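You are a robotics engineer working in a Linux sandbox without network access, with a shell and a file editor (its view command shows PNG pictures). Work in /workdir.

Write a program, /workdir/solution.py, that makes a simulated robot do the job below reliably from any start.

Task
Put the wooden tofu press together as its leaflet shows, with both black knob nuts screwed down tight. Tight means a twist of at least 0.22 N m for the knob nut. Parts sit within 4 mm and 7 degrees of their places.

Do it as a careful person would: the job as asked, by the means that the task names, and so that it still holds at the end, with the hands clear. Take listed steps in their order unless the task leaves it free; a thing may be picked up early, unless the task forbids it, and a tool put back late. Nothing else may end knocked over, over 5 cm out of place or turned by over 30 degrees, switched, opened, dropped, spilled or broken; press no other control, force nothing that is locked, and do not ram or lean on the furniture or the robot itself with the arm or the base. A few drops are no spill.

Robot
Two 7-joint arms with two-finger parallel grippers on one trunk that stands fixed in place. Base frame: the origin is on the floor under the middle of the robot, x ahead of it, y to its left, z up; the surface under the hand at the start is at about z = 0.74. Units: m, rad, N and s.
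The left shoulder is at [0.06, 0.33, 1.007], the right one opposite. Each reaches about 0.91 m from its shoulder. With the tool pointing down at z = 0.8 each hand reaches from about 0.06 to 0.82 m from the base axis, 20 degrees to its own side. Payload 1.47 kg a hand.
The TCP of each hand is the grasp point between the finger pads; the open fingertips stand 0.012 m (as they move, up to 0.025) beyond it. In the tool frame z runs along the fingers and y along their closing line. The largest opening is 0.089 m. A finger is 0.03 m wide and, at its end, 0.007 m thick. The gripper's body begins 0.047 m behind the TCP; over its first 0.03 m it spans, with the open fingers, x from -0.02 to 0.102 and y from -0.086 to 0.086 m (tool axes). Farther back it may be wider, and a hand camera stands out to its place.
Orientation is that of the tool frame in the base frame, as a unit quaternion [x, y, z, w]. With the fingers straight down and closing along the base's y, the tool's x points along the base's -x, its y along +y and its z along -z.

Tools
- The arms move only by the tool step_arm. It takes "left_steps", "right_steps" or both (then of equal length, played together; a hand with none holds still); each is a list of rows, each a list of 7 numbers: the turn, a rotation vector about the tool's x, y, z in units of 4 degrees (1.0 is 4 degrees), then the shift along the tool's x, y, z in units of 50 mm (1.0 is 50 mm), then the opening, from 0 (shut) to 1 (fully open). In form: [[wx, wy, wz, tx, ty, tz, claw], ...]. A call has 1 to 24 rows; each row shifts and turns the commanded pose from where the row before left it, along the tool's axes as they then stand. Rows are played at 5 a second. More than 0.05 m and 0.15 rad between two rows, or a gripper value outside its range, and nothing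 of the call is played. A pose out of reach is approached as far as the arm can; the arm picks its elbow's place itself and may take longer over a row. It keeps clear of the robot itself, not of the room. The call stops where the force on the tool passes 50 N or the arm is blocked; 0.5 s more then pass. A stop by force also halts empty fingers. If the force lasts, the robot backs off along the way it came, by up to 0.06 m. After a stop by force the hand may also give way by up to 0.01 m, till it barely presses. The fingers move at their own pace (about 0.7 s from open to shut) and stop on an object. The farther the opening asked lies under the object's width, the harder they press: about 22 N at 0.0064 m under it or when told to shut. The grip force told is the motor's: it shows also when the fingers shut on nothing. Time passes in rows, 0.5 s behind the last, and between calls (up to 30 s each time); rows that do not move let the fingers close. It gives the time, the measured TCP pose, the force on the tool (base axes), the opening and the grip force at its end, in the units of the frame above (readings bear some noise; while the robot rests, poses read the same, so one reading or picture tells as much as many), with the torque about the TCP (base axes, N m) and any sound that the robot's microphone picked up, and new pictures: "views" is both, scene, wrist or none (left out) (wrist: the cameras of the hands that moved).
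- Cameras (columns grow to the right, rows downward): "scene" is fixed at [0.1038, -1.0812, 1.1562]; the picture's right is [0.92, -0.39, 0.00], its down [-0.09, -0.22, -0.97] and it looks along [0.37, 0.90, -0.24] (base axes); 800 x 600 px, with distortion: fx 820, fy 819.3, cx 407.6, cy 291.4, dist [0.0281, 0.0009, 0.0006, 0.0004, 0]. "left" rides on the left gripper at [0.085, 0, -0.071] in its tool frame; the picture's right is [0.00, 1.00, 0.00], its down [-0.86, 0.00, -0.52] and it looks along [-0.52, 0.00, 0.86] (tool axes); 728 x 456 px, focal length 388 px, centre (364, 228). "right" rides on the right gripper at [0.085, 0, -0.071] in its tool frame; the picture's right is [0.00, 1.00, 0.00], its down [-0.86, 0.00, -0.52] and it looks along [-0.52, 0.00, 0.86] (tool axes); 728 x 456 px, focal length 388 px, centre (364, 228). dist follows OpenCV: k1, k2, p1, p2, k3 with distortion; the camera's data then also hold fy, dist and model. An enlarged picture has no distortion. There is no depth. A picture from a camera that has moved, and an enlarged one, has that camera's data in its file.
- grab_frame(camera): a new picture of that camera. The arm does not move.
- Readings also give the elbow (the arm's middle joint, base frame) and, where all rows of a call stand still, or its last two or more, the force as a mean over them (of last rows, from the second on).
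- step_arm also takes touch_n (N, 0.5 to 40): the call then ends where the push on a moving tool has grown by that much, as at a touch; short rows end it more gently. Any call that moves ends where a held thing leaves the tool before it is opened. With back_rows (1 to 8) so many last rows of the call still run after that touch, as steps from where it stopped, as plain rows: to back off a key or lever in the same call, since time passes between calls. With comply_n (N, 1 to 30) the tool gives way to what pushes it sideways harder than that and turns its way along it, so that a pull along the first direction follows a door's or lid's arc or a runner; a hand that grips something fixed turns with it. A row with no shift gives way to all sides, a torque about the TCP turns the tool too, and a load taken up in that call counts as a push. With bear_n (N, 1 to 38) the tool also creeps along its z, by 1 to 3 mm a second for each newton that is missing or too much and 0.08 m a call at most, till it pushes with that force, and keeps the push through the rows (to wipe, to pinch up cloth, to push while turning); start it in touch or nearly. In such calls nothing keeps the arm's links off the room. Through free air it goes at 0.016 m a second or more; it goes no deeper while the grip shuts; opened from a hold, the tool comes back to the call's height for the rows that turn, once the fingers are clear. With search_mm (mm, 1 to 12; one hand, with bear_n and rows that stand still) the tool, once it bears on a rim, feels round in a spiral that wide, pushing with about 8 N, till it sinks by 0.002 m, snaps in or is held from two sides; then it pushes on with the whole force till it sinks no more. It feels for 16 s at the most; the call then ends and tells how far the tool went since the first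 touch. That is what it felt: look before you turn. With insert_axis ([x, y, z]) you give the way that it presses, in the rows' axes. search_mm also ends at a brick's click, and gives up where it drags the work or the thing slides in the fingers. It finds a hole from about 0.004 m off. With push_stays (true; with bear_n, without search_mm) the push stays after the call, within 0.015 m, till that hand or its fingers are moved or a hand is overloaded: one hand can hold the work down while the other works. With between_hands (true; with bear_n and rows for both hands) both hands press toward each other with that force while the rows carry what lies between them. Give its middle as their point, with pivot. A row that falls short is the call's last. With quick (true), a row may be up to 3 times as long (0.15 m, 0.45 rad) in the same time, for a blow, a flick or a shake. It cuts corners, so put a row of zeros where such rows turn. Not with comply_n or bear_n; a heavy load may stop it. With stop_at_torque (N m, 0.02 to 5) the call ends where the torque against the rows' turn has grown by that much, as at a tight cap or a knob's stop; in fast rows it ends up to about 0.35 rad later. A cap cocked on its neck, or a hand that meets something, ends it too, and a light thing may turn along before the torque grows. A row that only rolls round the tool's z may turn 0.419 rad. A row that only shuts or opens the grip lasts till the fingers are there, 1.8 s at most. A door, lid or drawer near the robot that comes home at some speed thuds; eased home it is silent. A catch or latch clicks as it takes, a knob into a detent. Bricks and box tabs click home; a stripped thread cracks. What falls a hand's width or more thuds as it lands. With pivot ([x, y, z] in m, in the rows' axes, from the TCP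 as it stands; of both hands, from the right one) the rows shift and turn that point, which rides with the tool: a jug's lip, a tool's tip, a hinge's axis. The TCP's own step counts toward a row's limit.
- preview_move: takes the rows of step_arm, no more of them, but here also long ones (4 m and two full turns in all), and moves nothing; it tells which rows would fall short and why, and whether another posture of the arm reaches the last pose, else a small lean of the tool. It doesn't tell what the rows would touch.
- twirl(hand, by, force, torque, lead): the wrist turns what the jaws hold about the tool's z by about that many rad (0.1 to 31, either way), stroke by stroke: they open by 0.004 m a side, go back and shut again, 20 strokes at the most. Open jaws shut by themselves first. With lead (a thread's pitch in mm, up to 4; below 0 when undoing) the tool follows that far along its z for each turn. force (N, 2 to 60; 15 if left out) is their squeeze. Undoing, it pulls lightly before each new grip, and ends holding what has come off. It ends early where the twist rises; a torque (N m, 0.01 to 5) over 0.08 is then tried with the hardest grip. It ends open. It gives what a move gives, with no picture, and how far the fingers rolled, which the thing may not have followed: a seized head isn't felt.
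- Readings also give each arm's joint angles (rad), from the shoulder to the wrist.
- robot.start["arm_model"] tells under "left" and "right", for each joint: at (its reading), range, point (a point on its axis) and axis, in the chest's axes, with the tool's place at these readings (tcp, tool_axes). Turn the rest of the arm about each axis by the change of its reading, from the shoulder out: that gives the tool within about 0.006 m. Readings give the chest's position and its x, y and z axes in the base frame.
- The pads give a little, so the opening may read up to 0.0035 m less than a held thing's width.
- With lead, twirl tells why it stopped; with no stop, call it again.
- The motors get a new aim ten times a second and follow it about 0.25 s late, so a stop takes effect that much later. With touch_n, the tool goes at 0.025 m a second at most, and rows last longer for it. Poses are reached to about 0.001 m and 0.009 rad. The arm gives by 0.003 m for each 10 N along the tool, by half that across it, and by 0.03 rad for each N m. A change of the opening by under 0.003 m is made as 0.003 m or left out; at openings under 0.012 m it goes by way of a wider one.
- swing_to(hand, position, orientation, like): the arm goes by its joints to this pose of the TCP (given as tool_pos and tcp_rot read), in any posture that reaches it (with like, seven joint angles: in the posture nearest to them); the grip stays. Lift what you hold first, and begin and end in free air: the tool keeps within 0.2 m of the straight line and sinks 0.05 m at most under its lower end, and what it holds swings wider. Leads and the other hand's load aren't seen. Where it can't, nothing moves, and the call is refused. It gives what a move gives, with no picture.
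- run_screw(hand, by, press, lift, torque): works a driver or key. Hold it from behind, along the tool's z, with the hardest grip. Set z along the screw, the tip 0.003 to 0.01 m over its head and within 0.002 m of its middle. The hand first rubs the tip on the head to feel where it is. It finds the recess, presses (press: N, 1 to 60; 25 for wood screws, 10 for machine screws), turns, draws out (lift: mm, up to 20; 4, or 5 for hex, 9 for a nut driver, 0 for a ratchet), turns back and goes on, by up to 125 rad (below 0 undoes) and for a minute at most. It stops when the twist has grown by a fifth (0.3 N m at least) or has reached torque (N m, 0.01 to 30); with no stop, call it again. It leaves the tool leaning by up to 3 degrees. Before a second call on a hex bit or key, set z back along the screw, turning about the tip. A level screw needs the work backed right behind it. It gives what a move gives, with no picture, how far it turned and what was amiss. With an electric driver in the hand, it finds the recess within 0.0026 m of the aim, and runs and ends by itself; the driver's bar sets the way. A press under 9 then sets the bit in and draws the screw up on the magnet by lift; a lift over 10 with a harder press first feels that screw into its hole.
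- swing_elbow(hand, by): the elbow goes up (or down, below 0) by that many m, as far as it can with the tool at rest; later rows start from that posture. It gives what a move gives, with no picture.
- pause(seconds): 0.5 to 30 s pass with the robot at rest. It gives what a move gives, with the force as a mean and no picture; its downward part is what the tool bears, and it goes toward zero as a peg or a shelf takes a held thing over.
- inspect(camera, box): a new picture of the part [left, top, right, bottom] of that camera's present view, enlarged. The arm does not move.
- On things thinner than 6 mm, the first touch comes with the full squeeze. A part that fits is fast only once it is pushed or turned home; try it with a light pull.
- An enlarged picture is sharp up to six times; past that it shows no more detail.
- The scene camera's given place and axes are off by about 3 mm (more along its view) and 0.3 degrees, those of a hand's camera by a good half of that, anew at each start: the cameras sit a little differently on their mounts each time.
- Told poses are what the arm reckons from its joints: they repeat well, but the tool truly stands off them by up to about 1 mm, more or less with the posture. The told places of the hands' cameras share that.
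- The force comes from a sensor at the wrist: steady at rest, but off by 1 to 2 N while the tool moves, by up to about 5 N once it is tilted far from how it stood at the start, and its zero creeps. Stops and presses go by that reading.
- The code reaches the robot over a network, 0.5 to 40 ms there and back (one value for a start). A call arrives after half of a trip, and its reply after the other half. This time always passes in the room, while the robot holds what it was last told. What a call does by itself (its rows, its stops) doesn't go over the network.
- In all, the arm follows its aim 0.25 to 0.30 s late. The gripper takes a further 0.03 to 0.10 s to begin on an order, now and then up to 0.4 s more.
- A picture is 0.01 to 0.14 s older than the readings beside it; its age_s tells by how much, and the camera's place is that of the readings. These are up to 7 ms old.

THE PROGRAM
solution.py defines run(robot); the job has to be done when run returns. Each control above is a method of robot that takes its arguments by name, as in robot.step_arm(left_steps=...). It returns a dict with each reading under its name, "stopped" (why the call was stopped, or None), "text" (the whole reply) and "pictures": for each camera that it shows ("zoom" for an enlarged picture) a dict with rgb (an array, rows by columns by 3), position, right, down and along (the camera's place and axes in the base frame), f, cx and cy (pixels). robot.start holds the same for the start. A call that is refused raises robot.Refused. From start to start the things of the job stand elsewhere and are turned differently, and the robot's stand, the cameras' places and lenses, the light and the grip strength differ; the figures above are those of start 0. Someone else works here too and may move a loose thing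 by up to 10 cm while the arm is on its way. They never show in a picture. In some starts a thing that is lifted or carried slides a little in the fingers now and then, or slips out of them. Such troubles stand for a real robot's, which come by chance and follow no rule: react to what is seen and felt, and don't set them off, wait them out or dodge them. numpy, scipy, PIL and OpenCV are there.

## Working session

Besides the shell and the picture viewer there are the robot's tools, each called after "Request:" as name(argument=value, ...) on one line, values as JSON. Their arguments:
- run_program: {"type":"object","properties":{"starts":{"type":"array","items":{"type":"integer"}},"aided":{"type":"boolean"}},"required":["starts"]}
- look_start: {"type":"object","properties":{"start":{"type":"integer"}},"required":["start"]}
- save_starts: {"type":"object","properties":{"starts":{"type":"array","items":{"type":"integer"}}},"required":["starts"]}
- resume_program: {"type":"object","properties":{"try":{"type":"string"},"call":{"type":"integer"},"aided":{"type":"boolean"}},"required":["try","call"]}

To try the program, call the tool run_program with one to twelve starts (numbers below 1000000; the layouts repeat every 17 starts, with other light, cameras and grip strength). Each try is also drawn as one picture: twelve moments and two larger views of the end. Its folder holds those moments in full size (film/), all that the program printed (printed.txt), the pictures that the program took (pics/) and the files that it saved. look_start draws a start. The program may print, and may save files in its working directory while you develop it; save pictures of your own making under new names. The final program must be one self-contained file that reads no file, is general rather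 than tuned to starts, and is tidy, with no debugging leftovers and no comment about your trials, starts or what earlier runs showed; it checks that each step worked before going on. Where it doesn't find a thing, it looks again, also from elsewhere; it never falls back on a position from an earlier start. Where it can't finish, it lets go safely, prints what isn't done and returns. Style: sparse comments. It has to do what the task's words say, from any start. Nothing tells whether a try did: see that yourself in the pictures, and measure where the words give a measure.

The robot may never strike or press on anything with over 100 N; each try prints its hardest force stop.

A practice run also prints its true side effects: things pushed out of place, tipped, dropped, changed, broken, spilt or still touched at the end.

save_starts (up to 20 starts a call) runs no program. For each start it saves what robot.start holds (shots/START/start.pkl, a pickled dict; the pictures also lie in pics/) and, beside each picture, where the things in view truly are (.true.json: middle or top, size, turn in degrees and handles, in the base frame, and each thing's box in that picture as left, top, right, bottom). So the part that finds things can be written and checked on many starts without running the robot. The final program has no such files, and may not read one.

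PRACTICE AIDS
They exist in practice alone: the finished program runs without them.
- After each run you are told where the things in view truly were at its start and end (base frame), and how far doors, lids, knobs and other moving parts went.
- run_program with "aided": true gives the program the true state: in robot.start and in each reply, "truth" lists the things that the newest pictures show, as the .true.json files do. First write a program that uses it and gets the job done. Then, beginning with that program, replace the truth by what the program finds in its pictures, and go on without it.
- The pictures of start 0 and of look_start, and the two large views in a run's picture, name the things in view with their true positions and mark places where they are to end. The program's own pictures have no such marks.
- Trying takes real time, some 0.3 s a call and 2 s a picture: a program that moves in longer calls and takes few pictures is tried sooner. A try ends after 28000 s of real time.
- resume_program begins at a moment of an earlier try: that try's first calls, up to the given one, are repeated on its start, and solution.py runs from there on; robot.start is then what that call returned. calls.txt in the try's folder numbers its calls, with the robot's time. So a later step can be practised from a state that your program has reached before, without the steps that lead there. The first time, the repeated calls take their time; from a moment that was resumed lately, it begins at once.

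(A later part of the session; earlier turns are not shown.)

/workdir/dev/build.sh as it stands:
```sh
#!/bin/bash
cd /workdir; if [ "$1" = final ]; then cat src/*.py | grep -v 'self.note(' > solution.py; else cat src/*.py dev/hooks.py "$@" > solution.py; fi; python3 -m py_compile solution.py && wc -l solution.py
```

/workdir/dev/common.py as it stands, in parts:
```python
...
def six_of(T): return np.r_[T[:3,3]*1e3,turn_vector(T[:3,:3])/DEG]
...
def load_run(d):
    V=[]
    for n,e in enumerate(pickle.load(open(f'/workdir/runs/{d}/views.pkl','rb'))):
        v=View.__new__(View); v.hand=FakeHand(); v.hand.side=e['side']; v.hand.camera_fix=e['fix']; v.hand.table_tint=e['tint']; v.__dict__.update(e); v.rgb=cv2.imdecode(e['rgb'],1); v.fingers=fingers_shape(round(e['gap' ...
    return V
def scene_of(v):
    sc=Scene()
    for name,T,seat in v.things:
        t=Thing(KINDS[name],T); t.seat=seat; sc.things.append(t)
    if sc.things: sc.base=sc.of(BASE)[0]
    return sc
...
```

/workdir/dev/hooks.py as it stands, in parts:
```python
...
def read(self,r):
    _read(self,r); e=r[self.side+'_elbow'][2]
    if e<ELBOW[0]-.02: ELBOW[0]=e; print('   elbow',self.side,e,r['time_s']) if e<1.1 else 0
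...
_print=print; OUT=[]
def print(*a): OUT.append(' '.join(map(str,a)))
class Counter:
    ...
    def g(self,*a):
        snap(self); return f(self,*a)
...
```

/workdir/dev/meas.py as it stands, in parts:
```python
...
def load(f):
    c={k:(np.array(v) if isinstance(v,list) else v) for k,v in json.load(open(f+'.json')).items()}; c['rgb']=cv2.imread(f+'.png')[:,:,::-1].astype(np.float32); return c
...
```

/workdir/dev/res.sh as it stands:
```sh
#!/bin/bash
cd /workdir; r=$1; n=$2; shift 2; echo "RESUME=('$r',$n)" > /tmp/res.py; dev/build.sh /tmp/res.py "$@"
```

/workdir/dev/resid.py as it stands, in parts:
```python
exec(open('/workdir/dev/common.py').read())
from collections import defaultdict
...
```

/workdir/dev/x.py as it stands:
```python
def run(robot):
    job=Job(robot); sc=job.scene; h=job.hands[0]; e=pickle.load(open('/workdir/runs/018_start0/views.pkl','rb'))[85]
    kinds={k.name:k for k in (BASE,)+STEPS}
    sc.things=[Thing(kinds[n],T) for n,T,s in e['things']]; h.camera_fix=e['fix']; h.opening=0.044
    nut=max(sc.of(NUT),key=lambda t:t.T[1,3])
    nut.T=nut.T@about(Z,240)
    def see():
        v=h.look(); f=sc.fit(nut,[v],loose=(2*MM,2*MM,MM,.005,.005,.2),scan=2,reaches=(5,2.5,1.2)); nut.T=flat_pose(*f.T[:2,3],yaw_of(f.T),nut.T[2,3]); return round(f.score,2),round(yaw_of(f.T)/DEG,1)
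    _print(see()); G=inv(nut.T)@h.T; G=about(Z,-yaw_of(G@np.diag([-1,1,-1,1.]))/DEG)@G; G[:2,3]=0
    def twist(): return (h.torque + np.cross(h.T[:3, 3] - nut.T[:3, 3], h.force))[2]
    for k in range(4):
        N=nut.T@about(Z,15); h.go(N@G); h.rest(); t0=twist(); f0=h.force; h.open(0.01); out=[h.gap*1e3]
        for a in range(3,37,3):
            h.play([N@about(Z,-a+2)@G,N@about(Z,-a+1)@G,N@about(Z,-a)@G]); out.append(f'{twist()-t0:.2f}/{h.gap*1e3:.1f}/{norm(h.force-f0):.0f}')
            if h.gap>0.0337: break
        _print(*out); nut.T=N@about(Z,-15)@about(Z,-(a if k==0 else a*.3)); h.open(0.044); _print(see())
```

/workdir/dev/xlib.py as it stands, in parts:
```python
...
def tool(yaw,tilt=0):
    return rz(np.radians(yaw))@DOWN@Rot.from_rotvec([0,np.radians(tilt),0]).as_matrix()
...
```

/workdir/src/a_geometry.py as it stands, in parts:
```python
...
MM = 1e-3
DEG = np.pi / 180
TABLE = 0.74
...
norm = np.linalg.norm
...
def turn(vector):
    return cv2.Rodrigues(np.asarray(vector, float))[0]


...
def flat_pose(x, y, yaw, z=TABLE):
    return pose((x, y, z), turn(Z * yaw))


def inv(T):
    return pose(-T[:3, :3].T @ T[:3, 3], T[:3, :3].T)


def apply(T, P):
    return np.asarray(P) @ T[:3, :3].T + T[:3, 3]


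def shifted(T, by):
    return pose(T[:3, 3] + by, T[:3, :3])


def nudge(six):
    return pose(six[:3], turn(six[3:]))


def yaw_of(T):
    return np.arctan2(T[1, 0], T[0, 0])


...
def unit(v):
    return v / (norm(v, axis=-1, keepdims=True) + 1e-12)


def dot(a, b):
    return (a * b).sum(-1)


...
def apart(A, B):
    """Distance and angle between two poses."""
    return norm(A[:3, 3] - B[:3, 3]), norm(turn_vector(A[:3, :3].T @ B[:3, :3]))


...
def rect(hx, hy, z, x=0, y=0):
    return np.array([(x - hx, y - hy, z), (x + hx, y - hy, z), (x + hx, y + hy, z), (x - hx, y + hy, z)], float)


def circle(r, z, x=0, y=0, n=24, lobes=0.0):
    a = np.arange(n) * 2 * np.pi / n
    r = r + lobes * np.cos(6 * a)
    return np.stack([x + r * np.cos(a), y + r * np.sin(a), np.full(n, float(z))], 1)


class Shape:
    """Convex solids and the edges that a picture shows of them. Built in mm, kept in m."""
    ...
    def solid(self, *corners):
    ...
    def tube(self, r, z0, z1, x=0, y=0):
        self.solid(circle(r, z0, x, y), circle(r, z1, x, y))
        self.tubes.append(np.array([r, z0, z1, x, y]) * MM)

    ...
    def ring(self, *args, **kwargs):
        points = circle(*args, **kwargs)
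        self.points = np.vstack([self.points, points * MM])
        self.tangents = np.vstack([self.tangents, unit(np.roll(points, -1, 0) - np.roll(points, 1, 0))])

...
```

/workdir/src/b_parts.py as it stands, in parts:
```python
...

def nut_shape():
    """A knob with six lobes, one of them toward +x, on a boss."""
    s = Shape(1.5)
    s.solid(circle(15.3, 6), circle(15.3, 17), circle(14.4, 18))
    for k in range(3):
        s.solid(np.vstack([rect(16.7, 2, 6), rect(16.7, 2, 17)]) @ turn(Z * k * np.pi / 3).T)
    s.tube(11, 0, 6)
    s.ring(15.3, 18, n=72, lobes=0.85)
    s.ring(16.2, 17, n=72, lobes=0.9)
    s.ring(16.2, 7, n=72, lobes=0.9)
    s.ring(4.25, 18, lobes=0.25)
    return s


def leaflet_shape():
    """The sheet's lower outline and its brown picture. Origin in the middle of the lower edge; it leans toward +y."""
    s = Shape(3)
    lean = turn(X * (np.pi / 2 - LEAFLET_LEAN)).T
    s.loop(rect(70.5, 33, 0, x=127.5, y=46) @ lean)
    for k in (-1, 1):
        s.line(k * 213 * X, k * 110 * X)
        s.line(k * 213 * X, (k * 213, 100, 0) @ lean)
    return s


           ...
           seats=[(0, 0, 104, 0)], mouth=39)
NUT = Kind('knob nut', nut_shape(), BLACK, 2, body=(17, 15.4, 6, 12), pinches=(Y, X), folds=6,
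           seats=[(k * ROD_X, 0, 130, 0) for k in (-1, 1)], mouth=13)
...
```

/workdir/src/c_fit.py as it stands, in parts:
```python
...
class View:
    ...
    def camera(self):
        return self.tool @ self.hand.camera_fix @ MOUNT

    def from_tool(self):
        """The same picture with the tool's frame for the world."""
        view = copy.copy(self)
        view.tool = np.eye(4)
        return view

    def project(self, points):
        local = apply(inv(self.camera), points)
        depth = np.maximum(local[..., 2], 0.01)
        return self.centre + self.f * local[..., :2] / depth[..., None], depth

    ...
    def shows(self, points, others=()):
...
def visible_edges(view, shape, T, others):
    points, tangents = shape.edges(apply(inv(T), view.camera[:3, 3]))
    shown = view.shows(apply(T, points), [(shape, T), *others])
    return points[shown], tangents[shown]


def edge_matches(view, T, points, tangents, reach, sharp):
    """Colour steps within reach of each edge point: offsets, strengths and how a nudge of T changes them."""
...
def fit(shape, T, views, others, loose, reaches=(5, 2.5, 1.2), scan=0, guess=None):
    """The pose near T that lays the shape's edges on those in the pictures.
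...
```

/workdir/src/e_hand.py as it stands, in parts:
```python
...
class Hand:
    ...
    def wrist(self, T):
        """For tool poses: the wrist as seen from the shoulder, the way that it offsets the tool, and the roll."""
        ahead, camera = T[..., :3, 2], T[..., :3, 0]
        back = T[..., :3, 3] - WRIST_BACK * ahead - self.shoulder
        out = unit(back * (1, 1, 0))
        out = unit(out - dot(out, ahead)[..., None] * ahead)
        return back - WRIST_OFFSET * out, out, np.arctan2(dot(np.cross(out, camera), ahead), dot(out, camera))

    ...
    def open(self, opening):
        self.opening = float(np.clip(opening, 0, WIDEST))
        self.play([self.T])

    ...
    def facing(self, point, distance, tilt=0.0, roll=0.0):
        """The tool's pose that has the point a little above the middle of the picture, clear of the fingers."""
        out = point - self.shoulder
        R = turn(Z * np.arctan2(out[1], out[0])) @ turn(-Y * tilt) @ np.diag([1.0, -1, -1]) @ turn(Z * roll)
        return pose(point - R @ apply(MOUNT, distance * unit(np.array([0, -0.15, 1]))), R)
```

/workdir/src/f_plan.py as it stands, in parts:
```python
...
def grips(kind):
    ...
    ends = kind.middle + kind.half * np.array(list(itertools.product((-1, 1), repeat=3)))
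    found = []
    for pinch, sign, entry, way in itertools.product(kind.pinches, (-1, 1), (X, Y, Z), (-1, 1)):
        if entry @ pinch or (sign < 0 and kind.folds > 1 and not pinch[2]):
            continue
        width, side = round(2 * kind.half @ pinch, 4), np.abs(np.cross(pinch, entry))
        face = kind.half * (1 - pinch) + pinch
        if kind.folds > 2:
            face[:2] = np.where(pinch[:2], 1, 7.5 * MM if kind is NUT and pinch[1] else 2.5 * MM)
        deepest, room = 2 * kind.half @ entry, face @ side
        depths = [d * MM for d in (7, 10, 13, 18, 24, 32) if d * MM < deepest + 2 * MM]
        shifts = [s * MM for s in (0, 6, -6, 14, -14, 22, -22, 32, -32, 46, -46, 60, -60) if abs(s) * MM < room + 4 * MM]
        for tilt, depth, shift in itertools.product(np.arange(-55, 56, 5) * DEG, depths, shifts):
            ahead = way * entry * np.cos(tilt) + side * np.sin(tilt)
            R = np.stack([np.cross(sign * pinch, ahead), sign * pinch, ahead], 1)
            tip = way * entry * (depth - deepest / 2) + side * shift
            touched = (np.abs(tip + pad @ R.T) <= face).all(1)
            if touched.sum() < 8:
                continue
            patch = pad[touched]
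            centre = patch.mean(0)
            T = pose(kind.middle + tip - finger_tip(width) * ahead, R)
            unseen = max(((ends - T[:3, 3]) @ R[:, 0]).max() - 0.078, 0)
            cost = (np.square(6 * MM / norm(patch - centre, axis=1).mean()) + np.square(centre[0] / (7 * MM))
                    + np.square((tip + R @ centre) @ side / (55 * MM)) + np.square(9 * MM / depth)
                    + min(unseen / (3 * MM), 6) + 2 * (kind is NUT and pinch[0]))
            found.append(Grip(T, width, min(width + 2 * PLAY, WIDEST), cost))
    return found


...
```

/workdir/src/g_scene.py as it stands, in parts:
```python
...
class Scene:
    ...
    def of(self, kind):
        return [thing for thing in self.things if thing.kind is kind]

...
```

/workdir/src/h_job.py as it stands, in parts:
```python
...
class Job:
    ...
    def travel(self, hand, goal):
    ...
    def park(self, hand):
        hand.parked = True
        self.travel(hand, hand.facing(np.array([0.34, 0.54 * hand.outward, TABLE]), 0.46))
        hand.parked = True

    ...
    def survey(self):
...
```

View /workdir/dev/m.png

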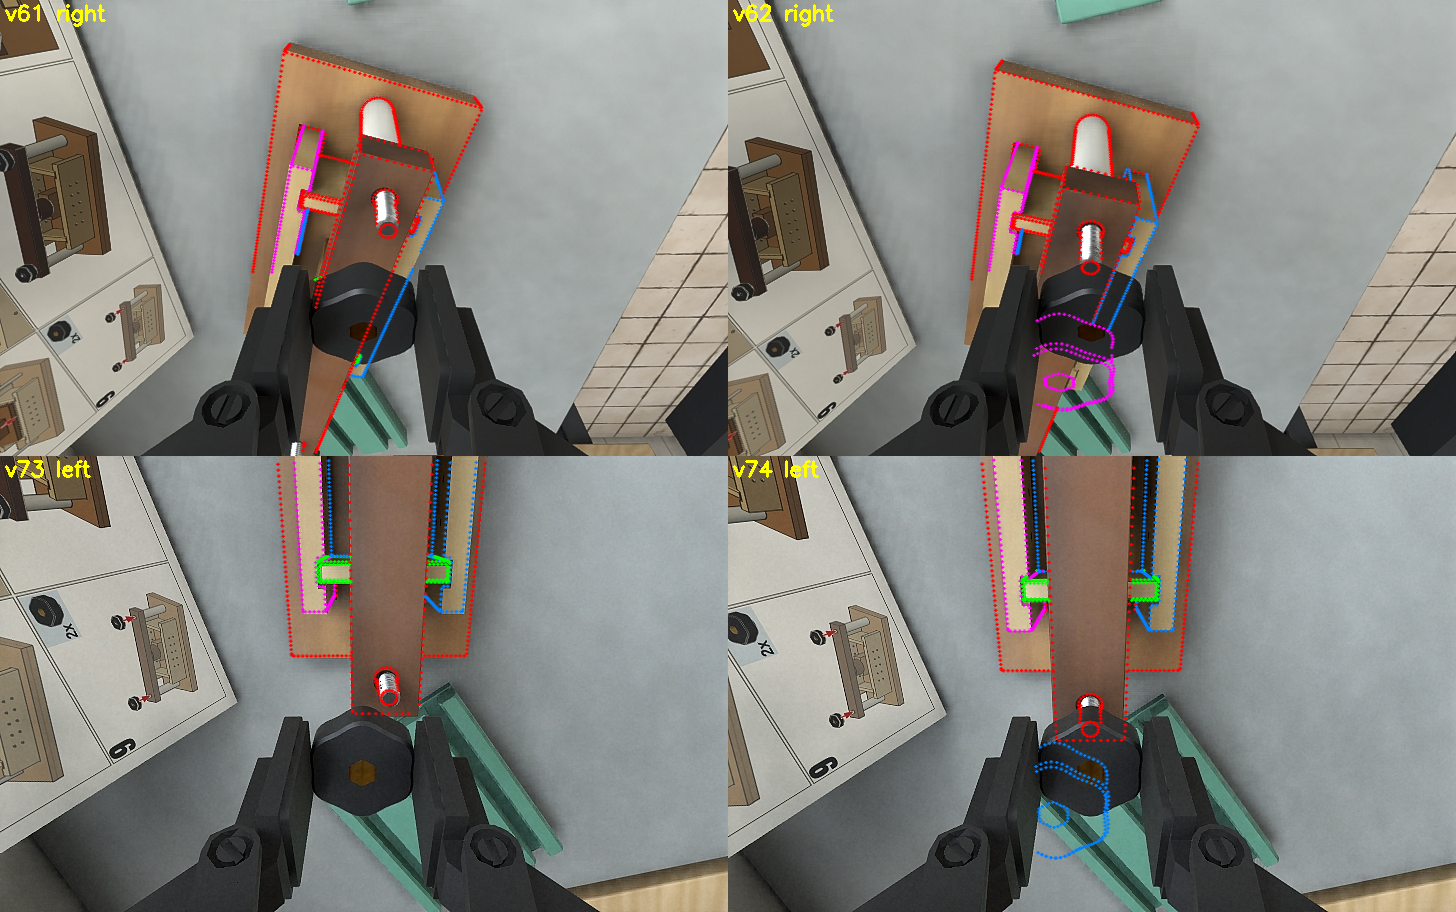

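```bash
cd /workdir; cat > dev/nutfit.py <<'E'
exec(open('/workdir/dev/common.py').read())
def mk(p):
    s=Shape(1.5)
    s.solid(circle(15.3, 6), circle(15.3, 17), circle(14.4, 18))
    for k in range(3): s.solid(np.vstack([rect(16.7, 2, 6), rect(16.7, 2, 17)]) @ turn(Z * k * np.pi / 3).T)
    s.tube(11,0,6); return s
def rings(v,T,others):
    out=[]
    for r,z,l,n in ((15.3,18,.85,72),(16.2,17,.9,72),(16.2,7,.9,72),(4.25,18,.25,24)):
        s=mk(0); s.tubes=[]; s.ring(r,z,n=n,lobes=l)
        p,t=visible_edges(v,s,T,others)
        m=edge_matches(v,T,p,t,0.7*MM,True) if len(p) else None
        if m is None: out.append('-'); continue
        off,st,rates,_=m
        # radial rate
        pix,dep=v.project(apply(T,p)); al=(v.project(apply(T,p+1e-4*t))[0]-pix)/1e-4; keep=norm(al,axis=1)>.25*v.f/dep; pk=p[keep]
        rad=dot(rates[:,:3],unit(pk*(1,1,0))); ok=(st[:,0]>.6)&(abs(rad)>.5)
        out.append(f'{np.median(off[ok,0]/rad[ok])*1e3:+.2f}({ok.sum()})' if ok.sum()>3 else '-')
    return out
for run,ns in (('018_start0',(60,72)),('017_start0',(56,61,71))):
    V=load_run(run)
    for n in ns:
        v=V[n]; sc=scene_of(v); t=min(sc.of(NUT),key=lambda t:norm(t.T[:2,3]-v.tool[:2,3]))
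        T=sc.fit(t,[v],scan=2).T; f=fit(NUT.shape,T,[v],(),(.005,.005,.005,.002,.002,.2),(2,1),2); g=fit(NUT.shape,flat_pose(*T[:2,3],yaw_of(T)),[v],(),(.005,.005,.00002,.001,.001,.2),(2,1),2)
        print(run,n,'free z',round((f.T[2,3]-TABLE)*1e3,2),round(f.score,2),round(g.score,2),rings(v,g.T,()))
V=load_run('018_start0')
for n in (61,73):
    vs=[V[n]]+[z for z in V if getattr(z,'of',None)==n]; taken=inv(V[n].load[1]); 
    for v in vs:
        v=v.from_tool(); f=fit(NUT.shape,taken,[v],(),(.006,.001,.006,.008,.05,.05),(3,1.5),2); g=fit(NUT.shape,shifted(taken,.0005*Z),[v],(),(.003,.001,.00002,.008,.01,.05),(3,1.5),2)
        print(n,round(v.f),six_of(inv(taken)@f.T),round(f.score,2),six_of(inv(taken)@g.T)[:2],round(g.score,2),rings(v,g.T,()))
E
python3 dev/nutfit.py; python3 - <<'E'
import json,glob
for f in glob.glob('/workdir/shots/0/**/*left*.true.json',recursive=True)+glob.glob('/workdir/shots/0/**/*scene*.true.json',recursive=True):
    d=json.load(open(f)); d=d if isinstance(d,list) else list(d.values())[0]
    print([t for t in d if 'nut' in str(t)][:1])
E
```

```text
018_start0 60 free z 2.78 0.8 0.68 ['+0.65(66)', '+0.19(71)', '+0.65(36)', '-0.09(24)']
018_start0 72 free z 2.4 0.87 0.78 ['+0.89(71)', '+0.17(70)', '+0.23(33)', '-0.12(24)']
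017_start0 56 free z 3.05 0.84 0.66 ['+0.70(67)', '+0.24(72)', '+0.62(35)', '-0.09(24)']
017_start0 61 free z 2.9 0.84 0.66 ['+0.54(69)', '+0.23(71)', '+0.59(36)', '-0.08(24)']
017_start0 71 free z 2.08 0.84 0.74 ['+0.63(70)', '+0.13(71)', '+0.48(34)', '-0.10(24)']
61 388 [-0.98  0.23  2.36  0.16  0.64 -0.39] 0.77 [3.18 0.19] 0.69 ['+0.09(67)', '+0.27(58)', '+0.99(27)', '-0.04(24)']
61 1164 [-0.38  0.19  1.92  0.28  0.51 -0.5 ] 0.68 [3.24 0.22] 0.59 ['+0.06(69)', '+0.20(56)', '+0.53(7)', '-0.00(24)']
73 388 [-0.72 -0.06  1.13  0.15  0.6  -0.31] 0.9 [ 0.71 -0.04] 0.82 ['+0.17(72)', '+0.08(62)', '+0.45(29)', '+0.02(24)']
73 1164 [-0.92 -0.02  1.48  0.26  0.58 -0.08] 0.83 [ 0.83 -0.08] 0.74 ['+0.09(71)', '+0.03(60)', '+0.52(27)', '+0.02(24)']Traceback (most recent call last):
  File "<stdin>", line 4, in <module>
TypeError: 'float' object is not iterable
```

```bash
cd /workdir; cat > dev/nutfit2.py <<'E'
exec(open('/workdir/dev/common.py').read())
V=load_run('018_start0'); ims=[]
for n in (61,73):
    z=[z for z in V if getattr(z,'of',None)==n][0]; ims.append(cv2.resize(((z.rgb/255.)**.55*255).astype(np.uint8)[:,150:580],None,fx=1.5,fy=1.5))
v=V[72]; sc=scene_of(v); t=min(sc.of(NUT),key=lambda t:norm(t.T[:2,3]-v.tool[:2,3])); u=v.project(t.middle)[0].astype(int)
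ims.append(cv2.resize(((v.rgb/255.)**.55*255).astype(np.uint8)[u[1]-57:u[1]+57,u[0]-45:u[0]+45],None,fx=6,fy=6,interpolation=cv2.INTER_CUBIC))
cv2.imwrite('dev/m.png',np.hstack(ims)[:,:,::-1])
E
python3 dev/nutfit2.py; grep -h -A12 -m1 "knob nut" shots/0/pics/*scene*.true.json | tr -d '\n ' | cut -c1-400
```

```text
{"time_s":0.0,"things":[{"name":"tofupressbase","centre":[0.653,0.032,0.811],"size":[0.25,0.12,0.143],"yaw":-106.0,"tilt":0,"foot_top_z":[0.74,0.883],"box":[410,258,513,386]},{"name":"ribbeddrainboard","centre":[0.516,0.245,0.749],"size":[0.111,0.051,0.018],"yaw":66.0,"tilt":0,"foot_top_z":[0.74,0.758],"box":[314,315,351,343]},{"name":"groovedsideboard","centre":[0.676,0.3,0.779],"size":[0.17,0.01
```

View /workdir/dev/m.png

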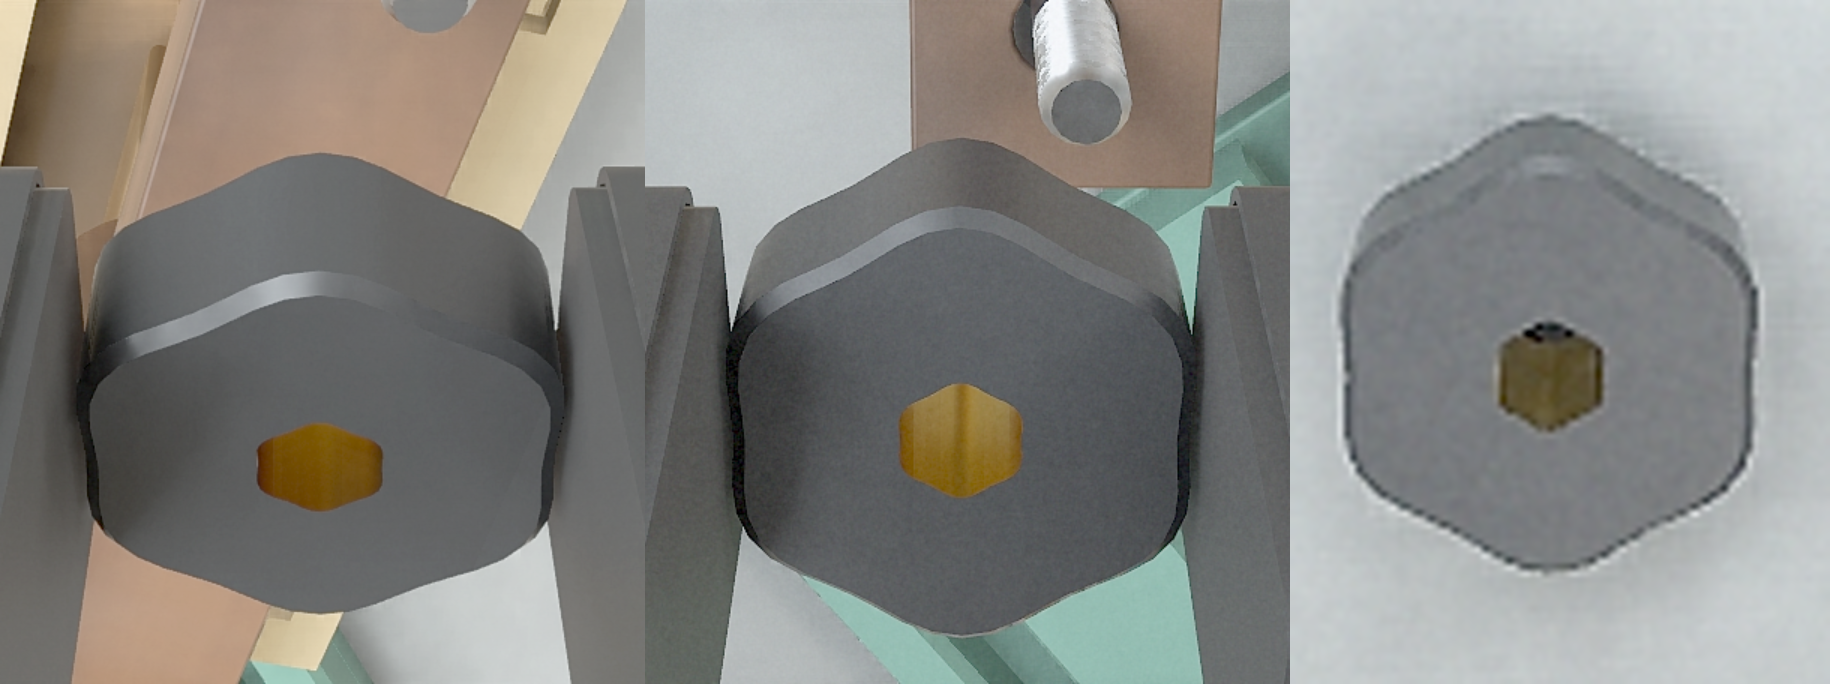

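```bash
cd /workdir; cat > dev/nutfit3.py <<'E'
exec(open('/workdir/dev/common.py').read())
def rp(r,z,a):
    t=np.arange(144)*2*np.pi/144; rr=r*(1+a*np.cos(6*t)); return np.c_[rr*np.cos(t),rr*np.sin(t),np.full(144,z)]*MM
def pts(p):
    R,a,R2,zs,zb,rh=p
    return np.vstack([rp(R2,18,a),rp(R,zs,a),rp(R,zb,a),rp(rh,18,a)])
V=load_run('018_start0'); items=[]
for n in (61,73):
    z=[z for z in V if getattr(z,'of',None)==n][0].from_tool(); taken=inv(V[n].load[1]); T=fit(NUT.shape,taken,[z],(),(.006,.001,.006,.008,.05,.05),(3,1.5),2).T
    items.append([z,T]); print(six_of(inv(taken)@T)); items[-1].append(taken)
p=np.array([16.2,.055,15.3,17,6.4,4.25])
for fixR in (17.0,17.1,17.2,17.3):
  for it in range(6):
    data=[]
    for v,T,_ in items:
        P=pts(p); tg=np.vstack([unit(np.roll(q,-1,0)-np.roll(q,1,0)) for q in np.split(P,4)])
        eye=apply(inv(T),v.camera[:3,3]); nrm=np.cross(tg,Z); ring=np.repeat(np.arange(4),144); face=dot(nrm,unit(eye-P))
        vis=np.where(ring==2,face>.15,np.where(ring==1,face>-.15,True))&v.shows(apply(T,P))
        idx=np.flatnonzero(vis); pix,dep=v.project(apply(T,P[idx])); al=(v.project(apply(T,P[idx]+1e-4*tg[idx]))[0]-pix)/1e-4; keep=norm(al,axis=1)>.25*v.f/dep; idx=idx[keep]; nr=unit(al[keep])[:,::-1]*(1,-1); pix=pix[keep]; sc=(v.f/dep)[keep]
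        off,st,_,_=edge_matches(v,T,P[idx],tg[idx],(.8 if it<2 else .4)*MM,True); ok=st[:,0]>.3
        data.append((idx[ok],nr[ok],dot(pix,nr)[ok]+off[ok,0]*sc[ok]))
    def res(x):
        r=[]
        for k,((v,T,_),(idx,nr,tg)) in enumerate(zip(items,data)):
            r.append(dot(v.project(apply(T@nudge(x[6+6*k:12+6*k]*1e-3),pts(x[:6])[idx]))[0],nr)-tg)
        return np.r_[np.concatenate(r),(x[0]*(1+x[1])-fixR)*1e3]
    x0=np.r_[p,np.zeros(12)]; x0[0]=fixR/(1+x0[1]); s=least_squares(res,x0,loss='soft_l1',f_scale=.5); p=s.x[:6]
    for k in range(2): items[k][1]=items[k][1]@nudge(s.x[6+6*k:12+6*k]*1e-3)
  print(fixR,p.round(3).tolist(),np.median(abs(s.fun)),[six_of(inv(t)@T) for _,T,t in items])
E
python3 dev/nutfit3.py; tr -d '\n ' < shots/0/pics/000_scene.true.json 2>/dev/null | grep -o '"knobnut[^}]*' | head -1; ls shots/0/pics
```

```text
[-0.38  0.19  1.92  0.28  0.51 -0.5 ]
[-0.92 -0.02  1.48  0.26  0.58 -0.08]
17.0 [16.247, 0.046, 15.254, 16.988, 6.261, 4.229] 0.22285148897367435 [array([0.19, 0.33, 1.55, 0.65, 0.21, 0.  ]), array([ 0.03,  0.05,  0.45,  0.51, -0.33,  0.03])]
17.1 [16.341, 0.046, 15.343, 16.98, 6.183, 4.252] 0.215780962109136 [array([ 0.73,  0.32,  1.12,  0.64,  0.21, -0.05]), array([ 0.43,  0.05, -0.14,  0.49, -0.36,  0.03])]
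17.2 [16.434, 0.047, 15.441, 16.953, 6.097, 4.28] 0.2110053005974919 [array([ 1.31,  0.33,  0.65,  0.66,  0.22, -0.03]), array([ 0.85,  0.03, -0.77,  0.46, -0.34,  0.04])]
17.3 [16.529, 0.047, 15.535, 16.945, 6.03, 4.307] 0.21556015496841852 [array([1.85, 0.33, 0.21, 0.66, 0.23, 0.02]), array([ 1.25,  0.03, -1.37,  0.46, -0.31,  0.02])]
"knobnut","centre":[0.701,-0.196,0.749],"size":[0.034,0.034,0.018],"yaw":103.0,"tilt":0,"foot_top_z":[0.74,0.758],"box":[551,386,576,406]
000_left.json
000_left.png
000_left.true.json
000_right.json
000_right.png
000_right.true.json
000_scene.json
000_scene.png
000_scene.true.json
```

```bash
cd /workdir; python3 - <<'E'
s=open('src/a_geometry.py').read()
s=s.replace("r = r + lobes * np.cos(6 * a)","r = r * (1 + lobes * np.sin(6 * a))")
open('src/a_geometry.py','w').write(s)
s=open('src/b_parts.py').read()
a=s.index('def nut_shape'); b=s.index('def leaflet_shape')
s=s[:a]+'''def nut_shape():
    """A knob with six lobes on a boss. It is held best across x or y, just beside its lobes."""
    s = Shape(1.5)
    s.solid(circle(15.4, 6.3), circle(15.4, 17), circle(14.5, 18))
    for angle in (15, 75, 135):
        s.solid(np.vstack([rect(16.7, 2, 6.3), rect(16.7, 2, 17)]) @ turn(Z * angle * DEG).T)
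    s.tube(11, 0, 6.3)
    for r, z, n in ((15.3, 18, 72), (16.25, 17, 72), (16.25, 6.3, 72), (4.2, 18, 24)):
        s.ring(r, z, n=n, lobes=0.047)
    return s


'''+s[b:]
s=s.replace("body=(17, 15.4, 6, 12)","body=(16.4, 16.4, 6, 12)")
open('src/b_parts.py','w').write(s)
s=open('src/f_plan.py').read()
s=s.replace("7.5 * MM if kind is NUT and pinch[1] else 2.5 * MM","(2.5 if kind.round else 4.5) * MM").replace(" + 2 * (kind is NUT and pinch[0]))",")")
open('src/f_plan.py','w').write(s)
E
cat > dev/x.py <<'E'
_p2=Hand.play
def play(self,poses,**o):
    r=_p2(self,poses,**o); rr=self.robot.preview_move(**{self.side+'_steps':[[0]*6+[.5]]}) if 0 else 0
    _print(self.side[0],len(poses),six_of(self.T)[:3].round(),'miss',np.round(np.array(apart(self.T,poses[-1]))*(1e3,57)),self.joints,self.elbow,round(self.wrist(self.T)[2],2)); 
    if self.robot.n>972: raise SystemError
    return r
Hand.play=play
_r2=Hand.read
def read(self,r): _r2(self,r); self.elbow=r[self.side+'_elbow']; self.text=r.get('text')
Hand.read=read
E
dev/res.sh 018_start0 964 dev/x.py; python3 - <<'E'
import pickle
s=pickle.load(open('/workdir/shots/0/start.pkl','rb'))
for k in ('left','right'):
    print({a:(b if a in('at','range') else '') for a,b in s['arm_model'][k].items()})
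E
```

```text
1591 solution.py
{'at': [0.69272, -0.26232, -0.24819, 2.06455, -0.06615, 1.33273, -2.67262], 'range': [[-3.05433, 3.05433], [-2.02458, 2.05949], [-3.05433, 3.05433], [-0.05236, 3.15905], [-3.05433, 3.05433], [-1.65806, 3.10669], [-3.05433, 3.05433]], 'point': '', 'axis': '', 'slides': '', 'tcp': '', 'tool_axes': ''}
{'at': [1.39783, -0.54489, -0.86062, 2.21779, -0.41766, 1.32383, -2.41676], 'range': [[-3.05433, 3.05433], [-2.02458, 2.05949], [-3.05433, 3.05433], [-0.05236, 3.15905], [-3.05433, 3.05433], [-1.65806, 3.10669], [-3.05433, 3.05433]], 'point': '', 'axis': '', 'slides': '', 'tcp': '', 'tool_axes': ''}
```

Request:
resume_program(try="018_start0", call=964)

```text
start 0: the program ran to its end; ended at 1390 s after 9 calls; force stops 0; side effects: none; picture: runs/023_start0/film.png
truly, at the start (base frame, m): tofu press base middle [0.653, 0.032, 0.811], turned -106.0 degrees; ribbed drain board middle [0.516, 0.245, 0.749], turned 66.0 degrees; grooved side board middle [0.676, 0.3, 0.779], turned -70.0 degrees; end board middle [0.647, 0.237, 0.774], turned -70.0 degrees; grooved side board middle [0.721, 0.316, 0.779], turned -70.0 degrees; end board middle [0.614, 0.331, 0.774], turned -70.0 degrees; pressing lid middle [0.472, -0.18, 0.767], turned -95.0 degrees; round pressing block middle [0.476, -0.294, 0.753], turned 168.0 degrees; stop sleeve middle [0.618, -0.157, 0.79], turned 101.0 degrees; stop sleeve middle [0.629, -0.22, 0.79], turned 101.0 degrees; cross bar middle [0.498, 0.018, 0.749], turned -90.0 degrees; knob nut middle [0.701, -0.196, 0.749], turned 103.0 degrees; knob nut middle [0.541, -0.197, 0.749], turned -5.0 degrees; baked mooncake middle [0.527, -0.395, 0.761], turned -100.0 degrees; green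 peg stand middle [0.623, -0.188, 0.755], turned -79.0 degrees; cooling board middle [0.572, -0.395, 0.745], turned -90.0 degrees
truly, at the end (base frame, m): tofu press base middle [0.643, 0.048, 0.811], turned -100.0 degrees; grooved side board middle [0.607, 0.054, 0.785], turned 80.0 degrees; end board middle [0.631, -0.015, 0.79], turned -10.0 degrees; grooved side board middle [0.678, 0.042, 0.785], turned -100.0 degrees; end board middle [0.654, 0.112, 0.79], turned -10.0 degrees; pressing lid middle [0.644, 0.048, 0.804], turned -100.0 degrees; round pressing block middle [0.644, 0.048, 0.831], turned -67.0 degrees; stop sleeve middle [0.662, 0.152, 0.804], turned 56.0 degrees; stop sleeve middle [0.624, -0.055, 0.804], turned 134.0 degrees; cross bar middle [0.643, 0.048, 0.854], turned 79.0 degrees; knob nut middle [0.624, -0.055, 0.879], turned 65.0 degrees; knob nut middle [0.661, 0.152, 0.872], turned -89.0 degrees; silver divider middle [0.567, 0.585, 0.784], turned -90.0 degrees; silver divider middle [0.602, 0.585, 0.784], turned -90.0 degrees; green peg stand middle [0.624, -0.188, 0.755], turned -79.0 degrees; copper divider middle [0.637, 0.585, 0.784], turned -90.0 degrees
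truly, parts that move: red gift box left front ear turns from 90 (shut) to 0 (open) degrees: -0 at the start, -0 to -0 on the way, -0 at the end; red gift box front wall turns from 90 (shut) to 0 (open) degrees: 0 at the start, 0 to 0 on the way, 0 at the end; red gift box left outer wall turns from 90 (shut) to 0 (open) degrees: -0 at the start, -0 to -0 on the way, -0 at the end
l 6 [ 660.  153. 1093.] miss [1. 0.] [0.305, 0.696, -0.044, 0.682, 0.028, 1.761, 1.101] [0.2779, 0.264, 1.1979] -1.11
l 17 [ 413.  596. 1094.] miss [1. 0.] [-0.171, -0.133, -0.435, 1.81, -0.058, 1.457, 0.049] [0.065, 0.3529, 1.304] -0.0
l 1 [ 414.  595. 1094.] miss [1. 0.] [-0.171, -0.143, -0.431, 1.822, -0.059, 1.442, 0.054] [0.0618, 0.3531, 1.3041] 0.0
r 1 [ 413. -596. 1094.] miss [0. 0.] [1.058, -0.75, -1.155, 1.758, -0.681, 1.702, 0.562] [0.0111, -0.514, 1.2361] -0.0
r 38 [ 619.  -77. 1094.] miss [7. 2.] [3.072, -0.927, -1.682, 0.773, -1.025, 1.946, -1.531] [0.3011, -0.295, 1.1779] -1.88
r 1 [ 619.  -77. 1094.] miss [0. 0.] [3.07, -0.927, -1.681, 0.777, -1.025, 1.944, -1.529] [0.3011, -0.295, 1.1779] -1.88
Trouble: the right arm did not get through (None)
Trace SystemError
```

```bash
cd /workdir; cat > dev/x.py <<'E'
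_r2=Hand.read
def read(self,r): _r2(self,r); self.elbow=r[self.side+'_elbow']; self.t=r.get('time_s')
Hand.read=read
def run(robot):
    job=Job(Counter(robot)); job.survey()
    def say(w,h): _print(w,h.side[0],six_of(h.T)[:3].round(),np.round(h.joints,2),np.round(h.elbow,2),h.t)
    h=job.hands[1]; job.park(job.hands[0])
    for p,tilt in (((.62,-.05),0),((.36,-.25),0),((.65,.1),20),((.35,-.05),0),((.7,-.3),10),((.4,.1),0),((.75,0),30)):
        T=h.T; r=robot.swing_elbow(hand='right',by=.3); h.read(r); say(f'swing {apart(T,h.T)[0]*1e3:.1f}',h)
        job.travel(h,h.facing(np.array([*p,TABLE]),.35,tilt*DEG,-1)); say('  go',h)
    _print(r['text'][-200:])
E
dev/res.sh 018_start0 964 dev/x.py
```

```text
1592 solution.py
```

Request:
resume_program(try="018_start0", call=964)

```text
start 0: the program ran to its end; ended at 1425 s after 34 calls; force stops 0; side effects: none; picture: runs/024_start0/film.png
truly, at the start (base frame, m): tofu press base middle [0.653, 0.032, 0.811], turned -106.0 degrees; ribbed drain board middle [0.516, 0.245, 0.749], turned 66.0 degrees; grooved side board middle [0.676, 0.3, 0.779], turned -70.0 degrees; end board middle [0.647, 0.237, 0.774], turned -70.0 degrees; grooved side board middle [0.721, 0.316, 0.779], turned -70.0 degrees; end board middle [0.614, 0.331, 0.774], turned -70.0 degrees; pressing lid middle [0.472, -0.18, 0.767], turned -95.0 degrees; round pressing block middle [0.476, -0.294, 0.753], turned 168.0 degrees; stop sleeve middle [0.618, -0.157, 0.79], turned 101.0 degrees; stop sleeve middle [0.629, -0.22, 0.79], turned 101.0 degrees; cross bar middle [0.498, 0.018, 0.749], turned -90.0 degrees; knob nut middle [0.701, -0.196, 0.749], turned 103.0 degrees; knob nut middle [0.541, -0.197, 0.749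], turned -5.0 degrees; baked mooncake middle [0.527, -0.395, 0.761], turned -100.0 degrees; green peg stand middle [0.623, -0.188, 0.755], turned -79.0 degrees; cooling board middle [0.572, -0.395, 0.745], turned -90.0 degrees
truly, at the end (base frame, m): tofu press base middle [0.643, 0.048, 0.811], turned -100.0 degrees; grooved side board middle [0.607, 0.054, 0.785], turned 80.0 degrees; end board middle [0.631, -0.015, 0.79], turned -10.0 degrees; grooved side board middle [0.678, 0.042, 0.785], turned -100.0 degrees; end board middle [0.654, 0.112, 0.79], turned -10.0 degrees; pressing lid middle [0.644, 0.048, 0.804], turned -100.0 degrees; round pressing block middle [0.644, 0.048, 0.831], turned -67.0 degrees; stop sleeve middle [0.662, 0.152, 0.804], turned 56.0 degrees; stop sleeve middle [0.624, -0.055, 0.804], turned 134.0 degrees; cross bar middle [0.643, 0.048, 0.854], turned 79.0 degrees; knob nut middle [0.624, -0.055, 0.879], turned 65.0 degrees; knob nut middle [0.661, 0.152, 0.872], turned -89.0 degrees; green peg stand middle [0.624, -0.188, 0.755], turned -79.0 degrees; tofu press leaflet middle [0.896, -0.05, 0.873], turned -91.0 degrees; silver divider middle [0.567, 0.585, 0.784], turned -90.0 degrees; silver divider middle [0.602, 0.585, 0.784], turned -90.0 degrees
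truly, parts that move: red gift box left front ear turns from 90 (shut) to 0 (open) degrees: -0 at the start, -0 to -0 on the way, -0 at the end; red gift box front wall turns from 90 (shut) to 0 (open) degrees: 0 at the start, 0 to 0 on the way, 0 at the end; red gift box left outer wall turns from 90 (shut) to 0 (open) degrees: -0 at the start, -0 to -0 on the way, -0 at the end
swing 0.4 r [ 413. -595. 1094.] [ 0.36 -0.21 -0.89  1.81 -0.16  1.47  0.13] [ 0.05 -0.38  1.3 ] 1379.3
  go r [625.   0. 993.] [ 0.7   0.73 -0.33  0.95  0.22  1.49 -1.02] [ 0.25 -0.19  1.19] 1388.4
swing 0.7 r [625.   0. 993.] [ 0.7   0.73 -0.33  0.96  0.22  1.49 -1.02] [ 0.25 -0.19  1.19] 1389.2
  go r [ 375. -203.  992.] [ 0.85 -0.5  -0.4   2.4  -0.2   1.22 -0.7 ] [ 0.01 -0.42  1.29] 1393.7
swing 0.3 r [ 375. -203.  992.] [ 0.56 -0.46 -0.15  2.4  -0.07  1.2  -0.82] [-0.01 -0.38  1.29] 1394.8
  go r [576.  97. 985.] [ 0.7   0.43 -0.    1.54 -0.03  0.83 -0.91] [ 0.19 -0.22  1.25] 1399.5
swing 0.2 r [576.  97. 986.] [ 0.7   0.43 -0.    1.54 -0.04  0.83 -0.91] [ 0.19 -0.22  1.25] 1400.4
  go r [341.  -1. 993.] [ 0.76 -0.14  0.1   2.11  0.02  1.17 -0.92] [ 0.06 -0.32  1.3 ] 1404.3
swing 0.2 r [341.  -1. 992.] [ 0.76 -0.14  0.1   2.11  0.02  1.17 -0.92] [ 0.06 -0.32  1.3 ] 1405.1
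  go r [ 680. -259.  994.] [ 0.35  0.39 -0.28  1.52  0.11  1.07 -1.  ] [ 0.21 -0.29  1.26] 1410.2
swing 0.3 r [ 680. -259.  993.] [ 0.35  0.39 -0.28  1.52  0.11  1.07 -1.  ] [ 0.21 -0.29  1.26] 1411.1
  go r [382. 147. 992.] [ 0.9   0.35  0.1   1.51 -0.03  1.28 -0.91] [ 0.15 -0.21  1.26] 1418.2
swing 0.2 r [383. 147. 992.] [ 0.9   0.35  0.1   1.51 -0.03  1.28 -0.91] [ 0.15 -0.21  1.26] 1419.1
  go r [639.  -7. 972.] [ 0.59  0.33 -0.08  1.81 -0.03  0.48 -0.9 ] [ 0.18 -0.25  1.27] 1424.6
ght_elbow: [0.15, -0.21, 1.2641]
right hand out of reach, approached as far as the arm can: row 1
chest position: [-0.0, -0.0001, 1.007]
chest axes: [[1.0, 0.0, 0.0], [0.0, 1.0, 0.0], [0.0, 0.0, 1.0]]
```

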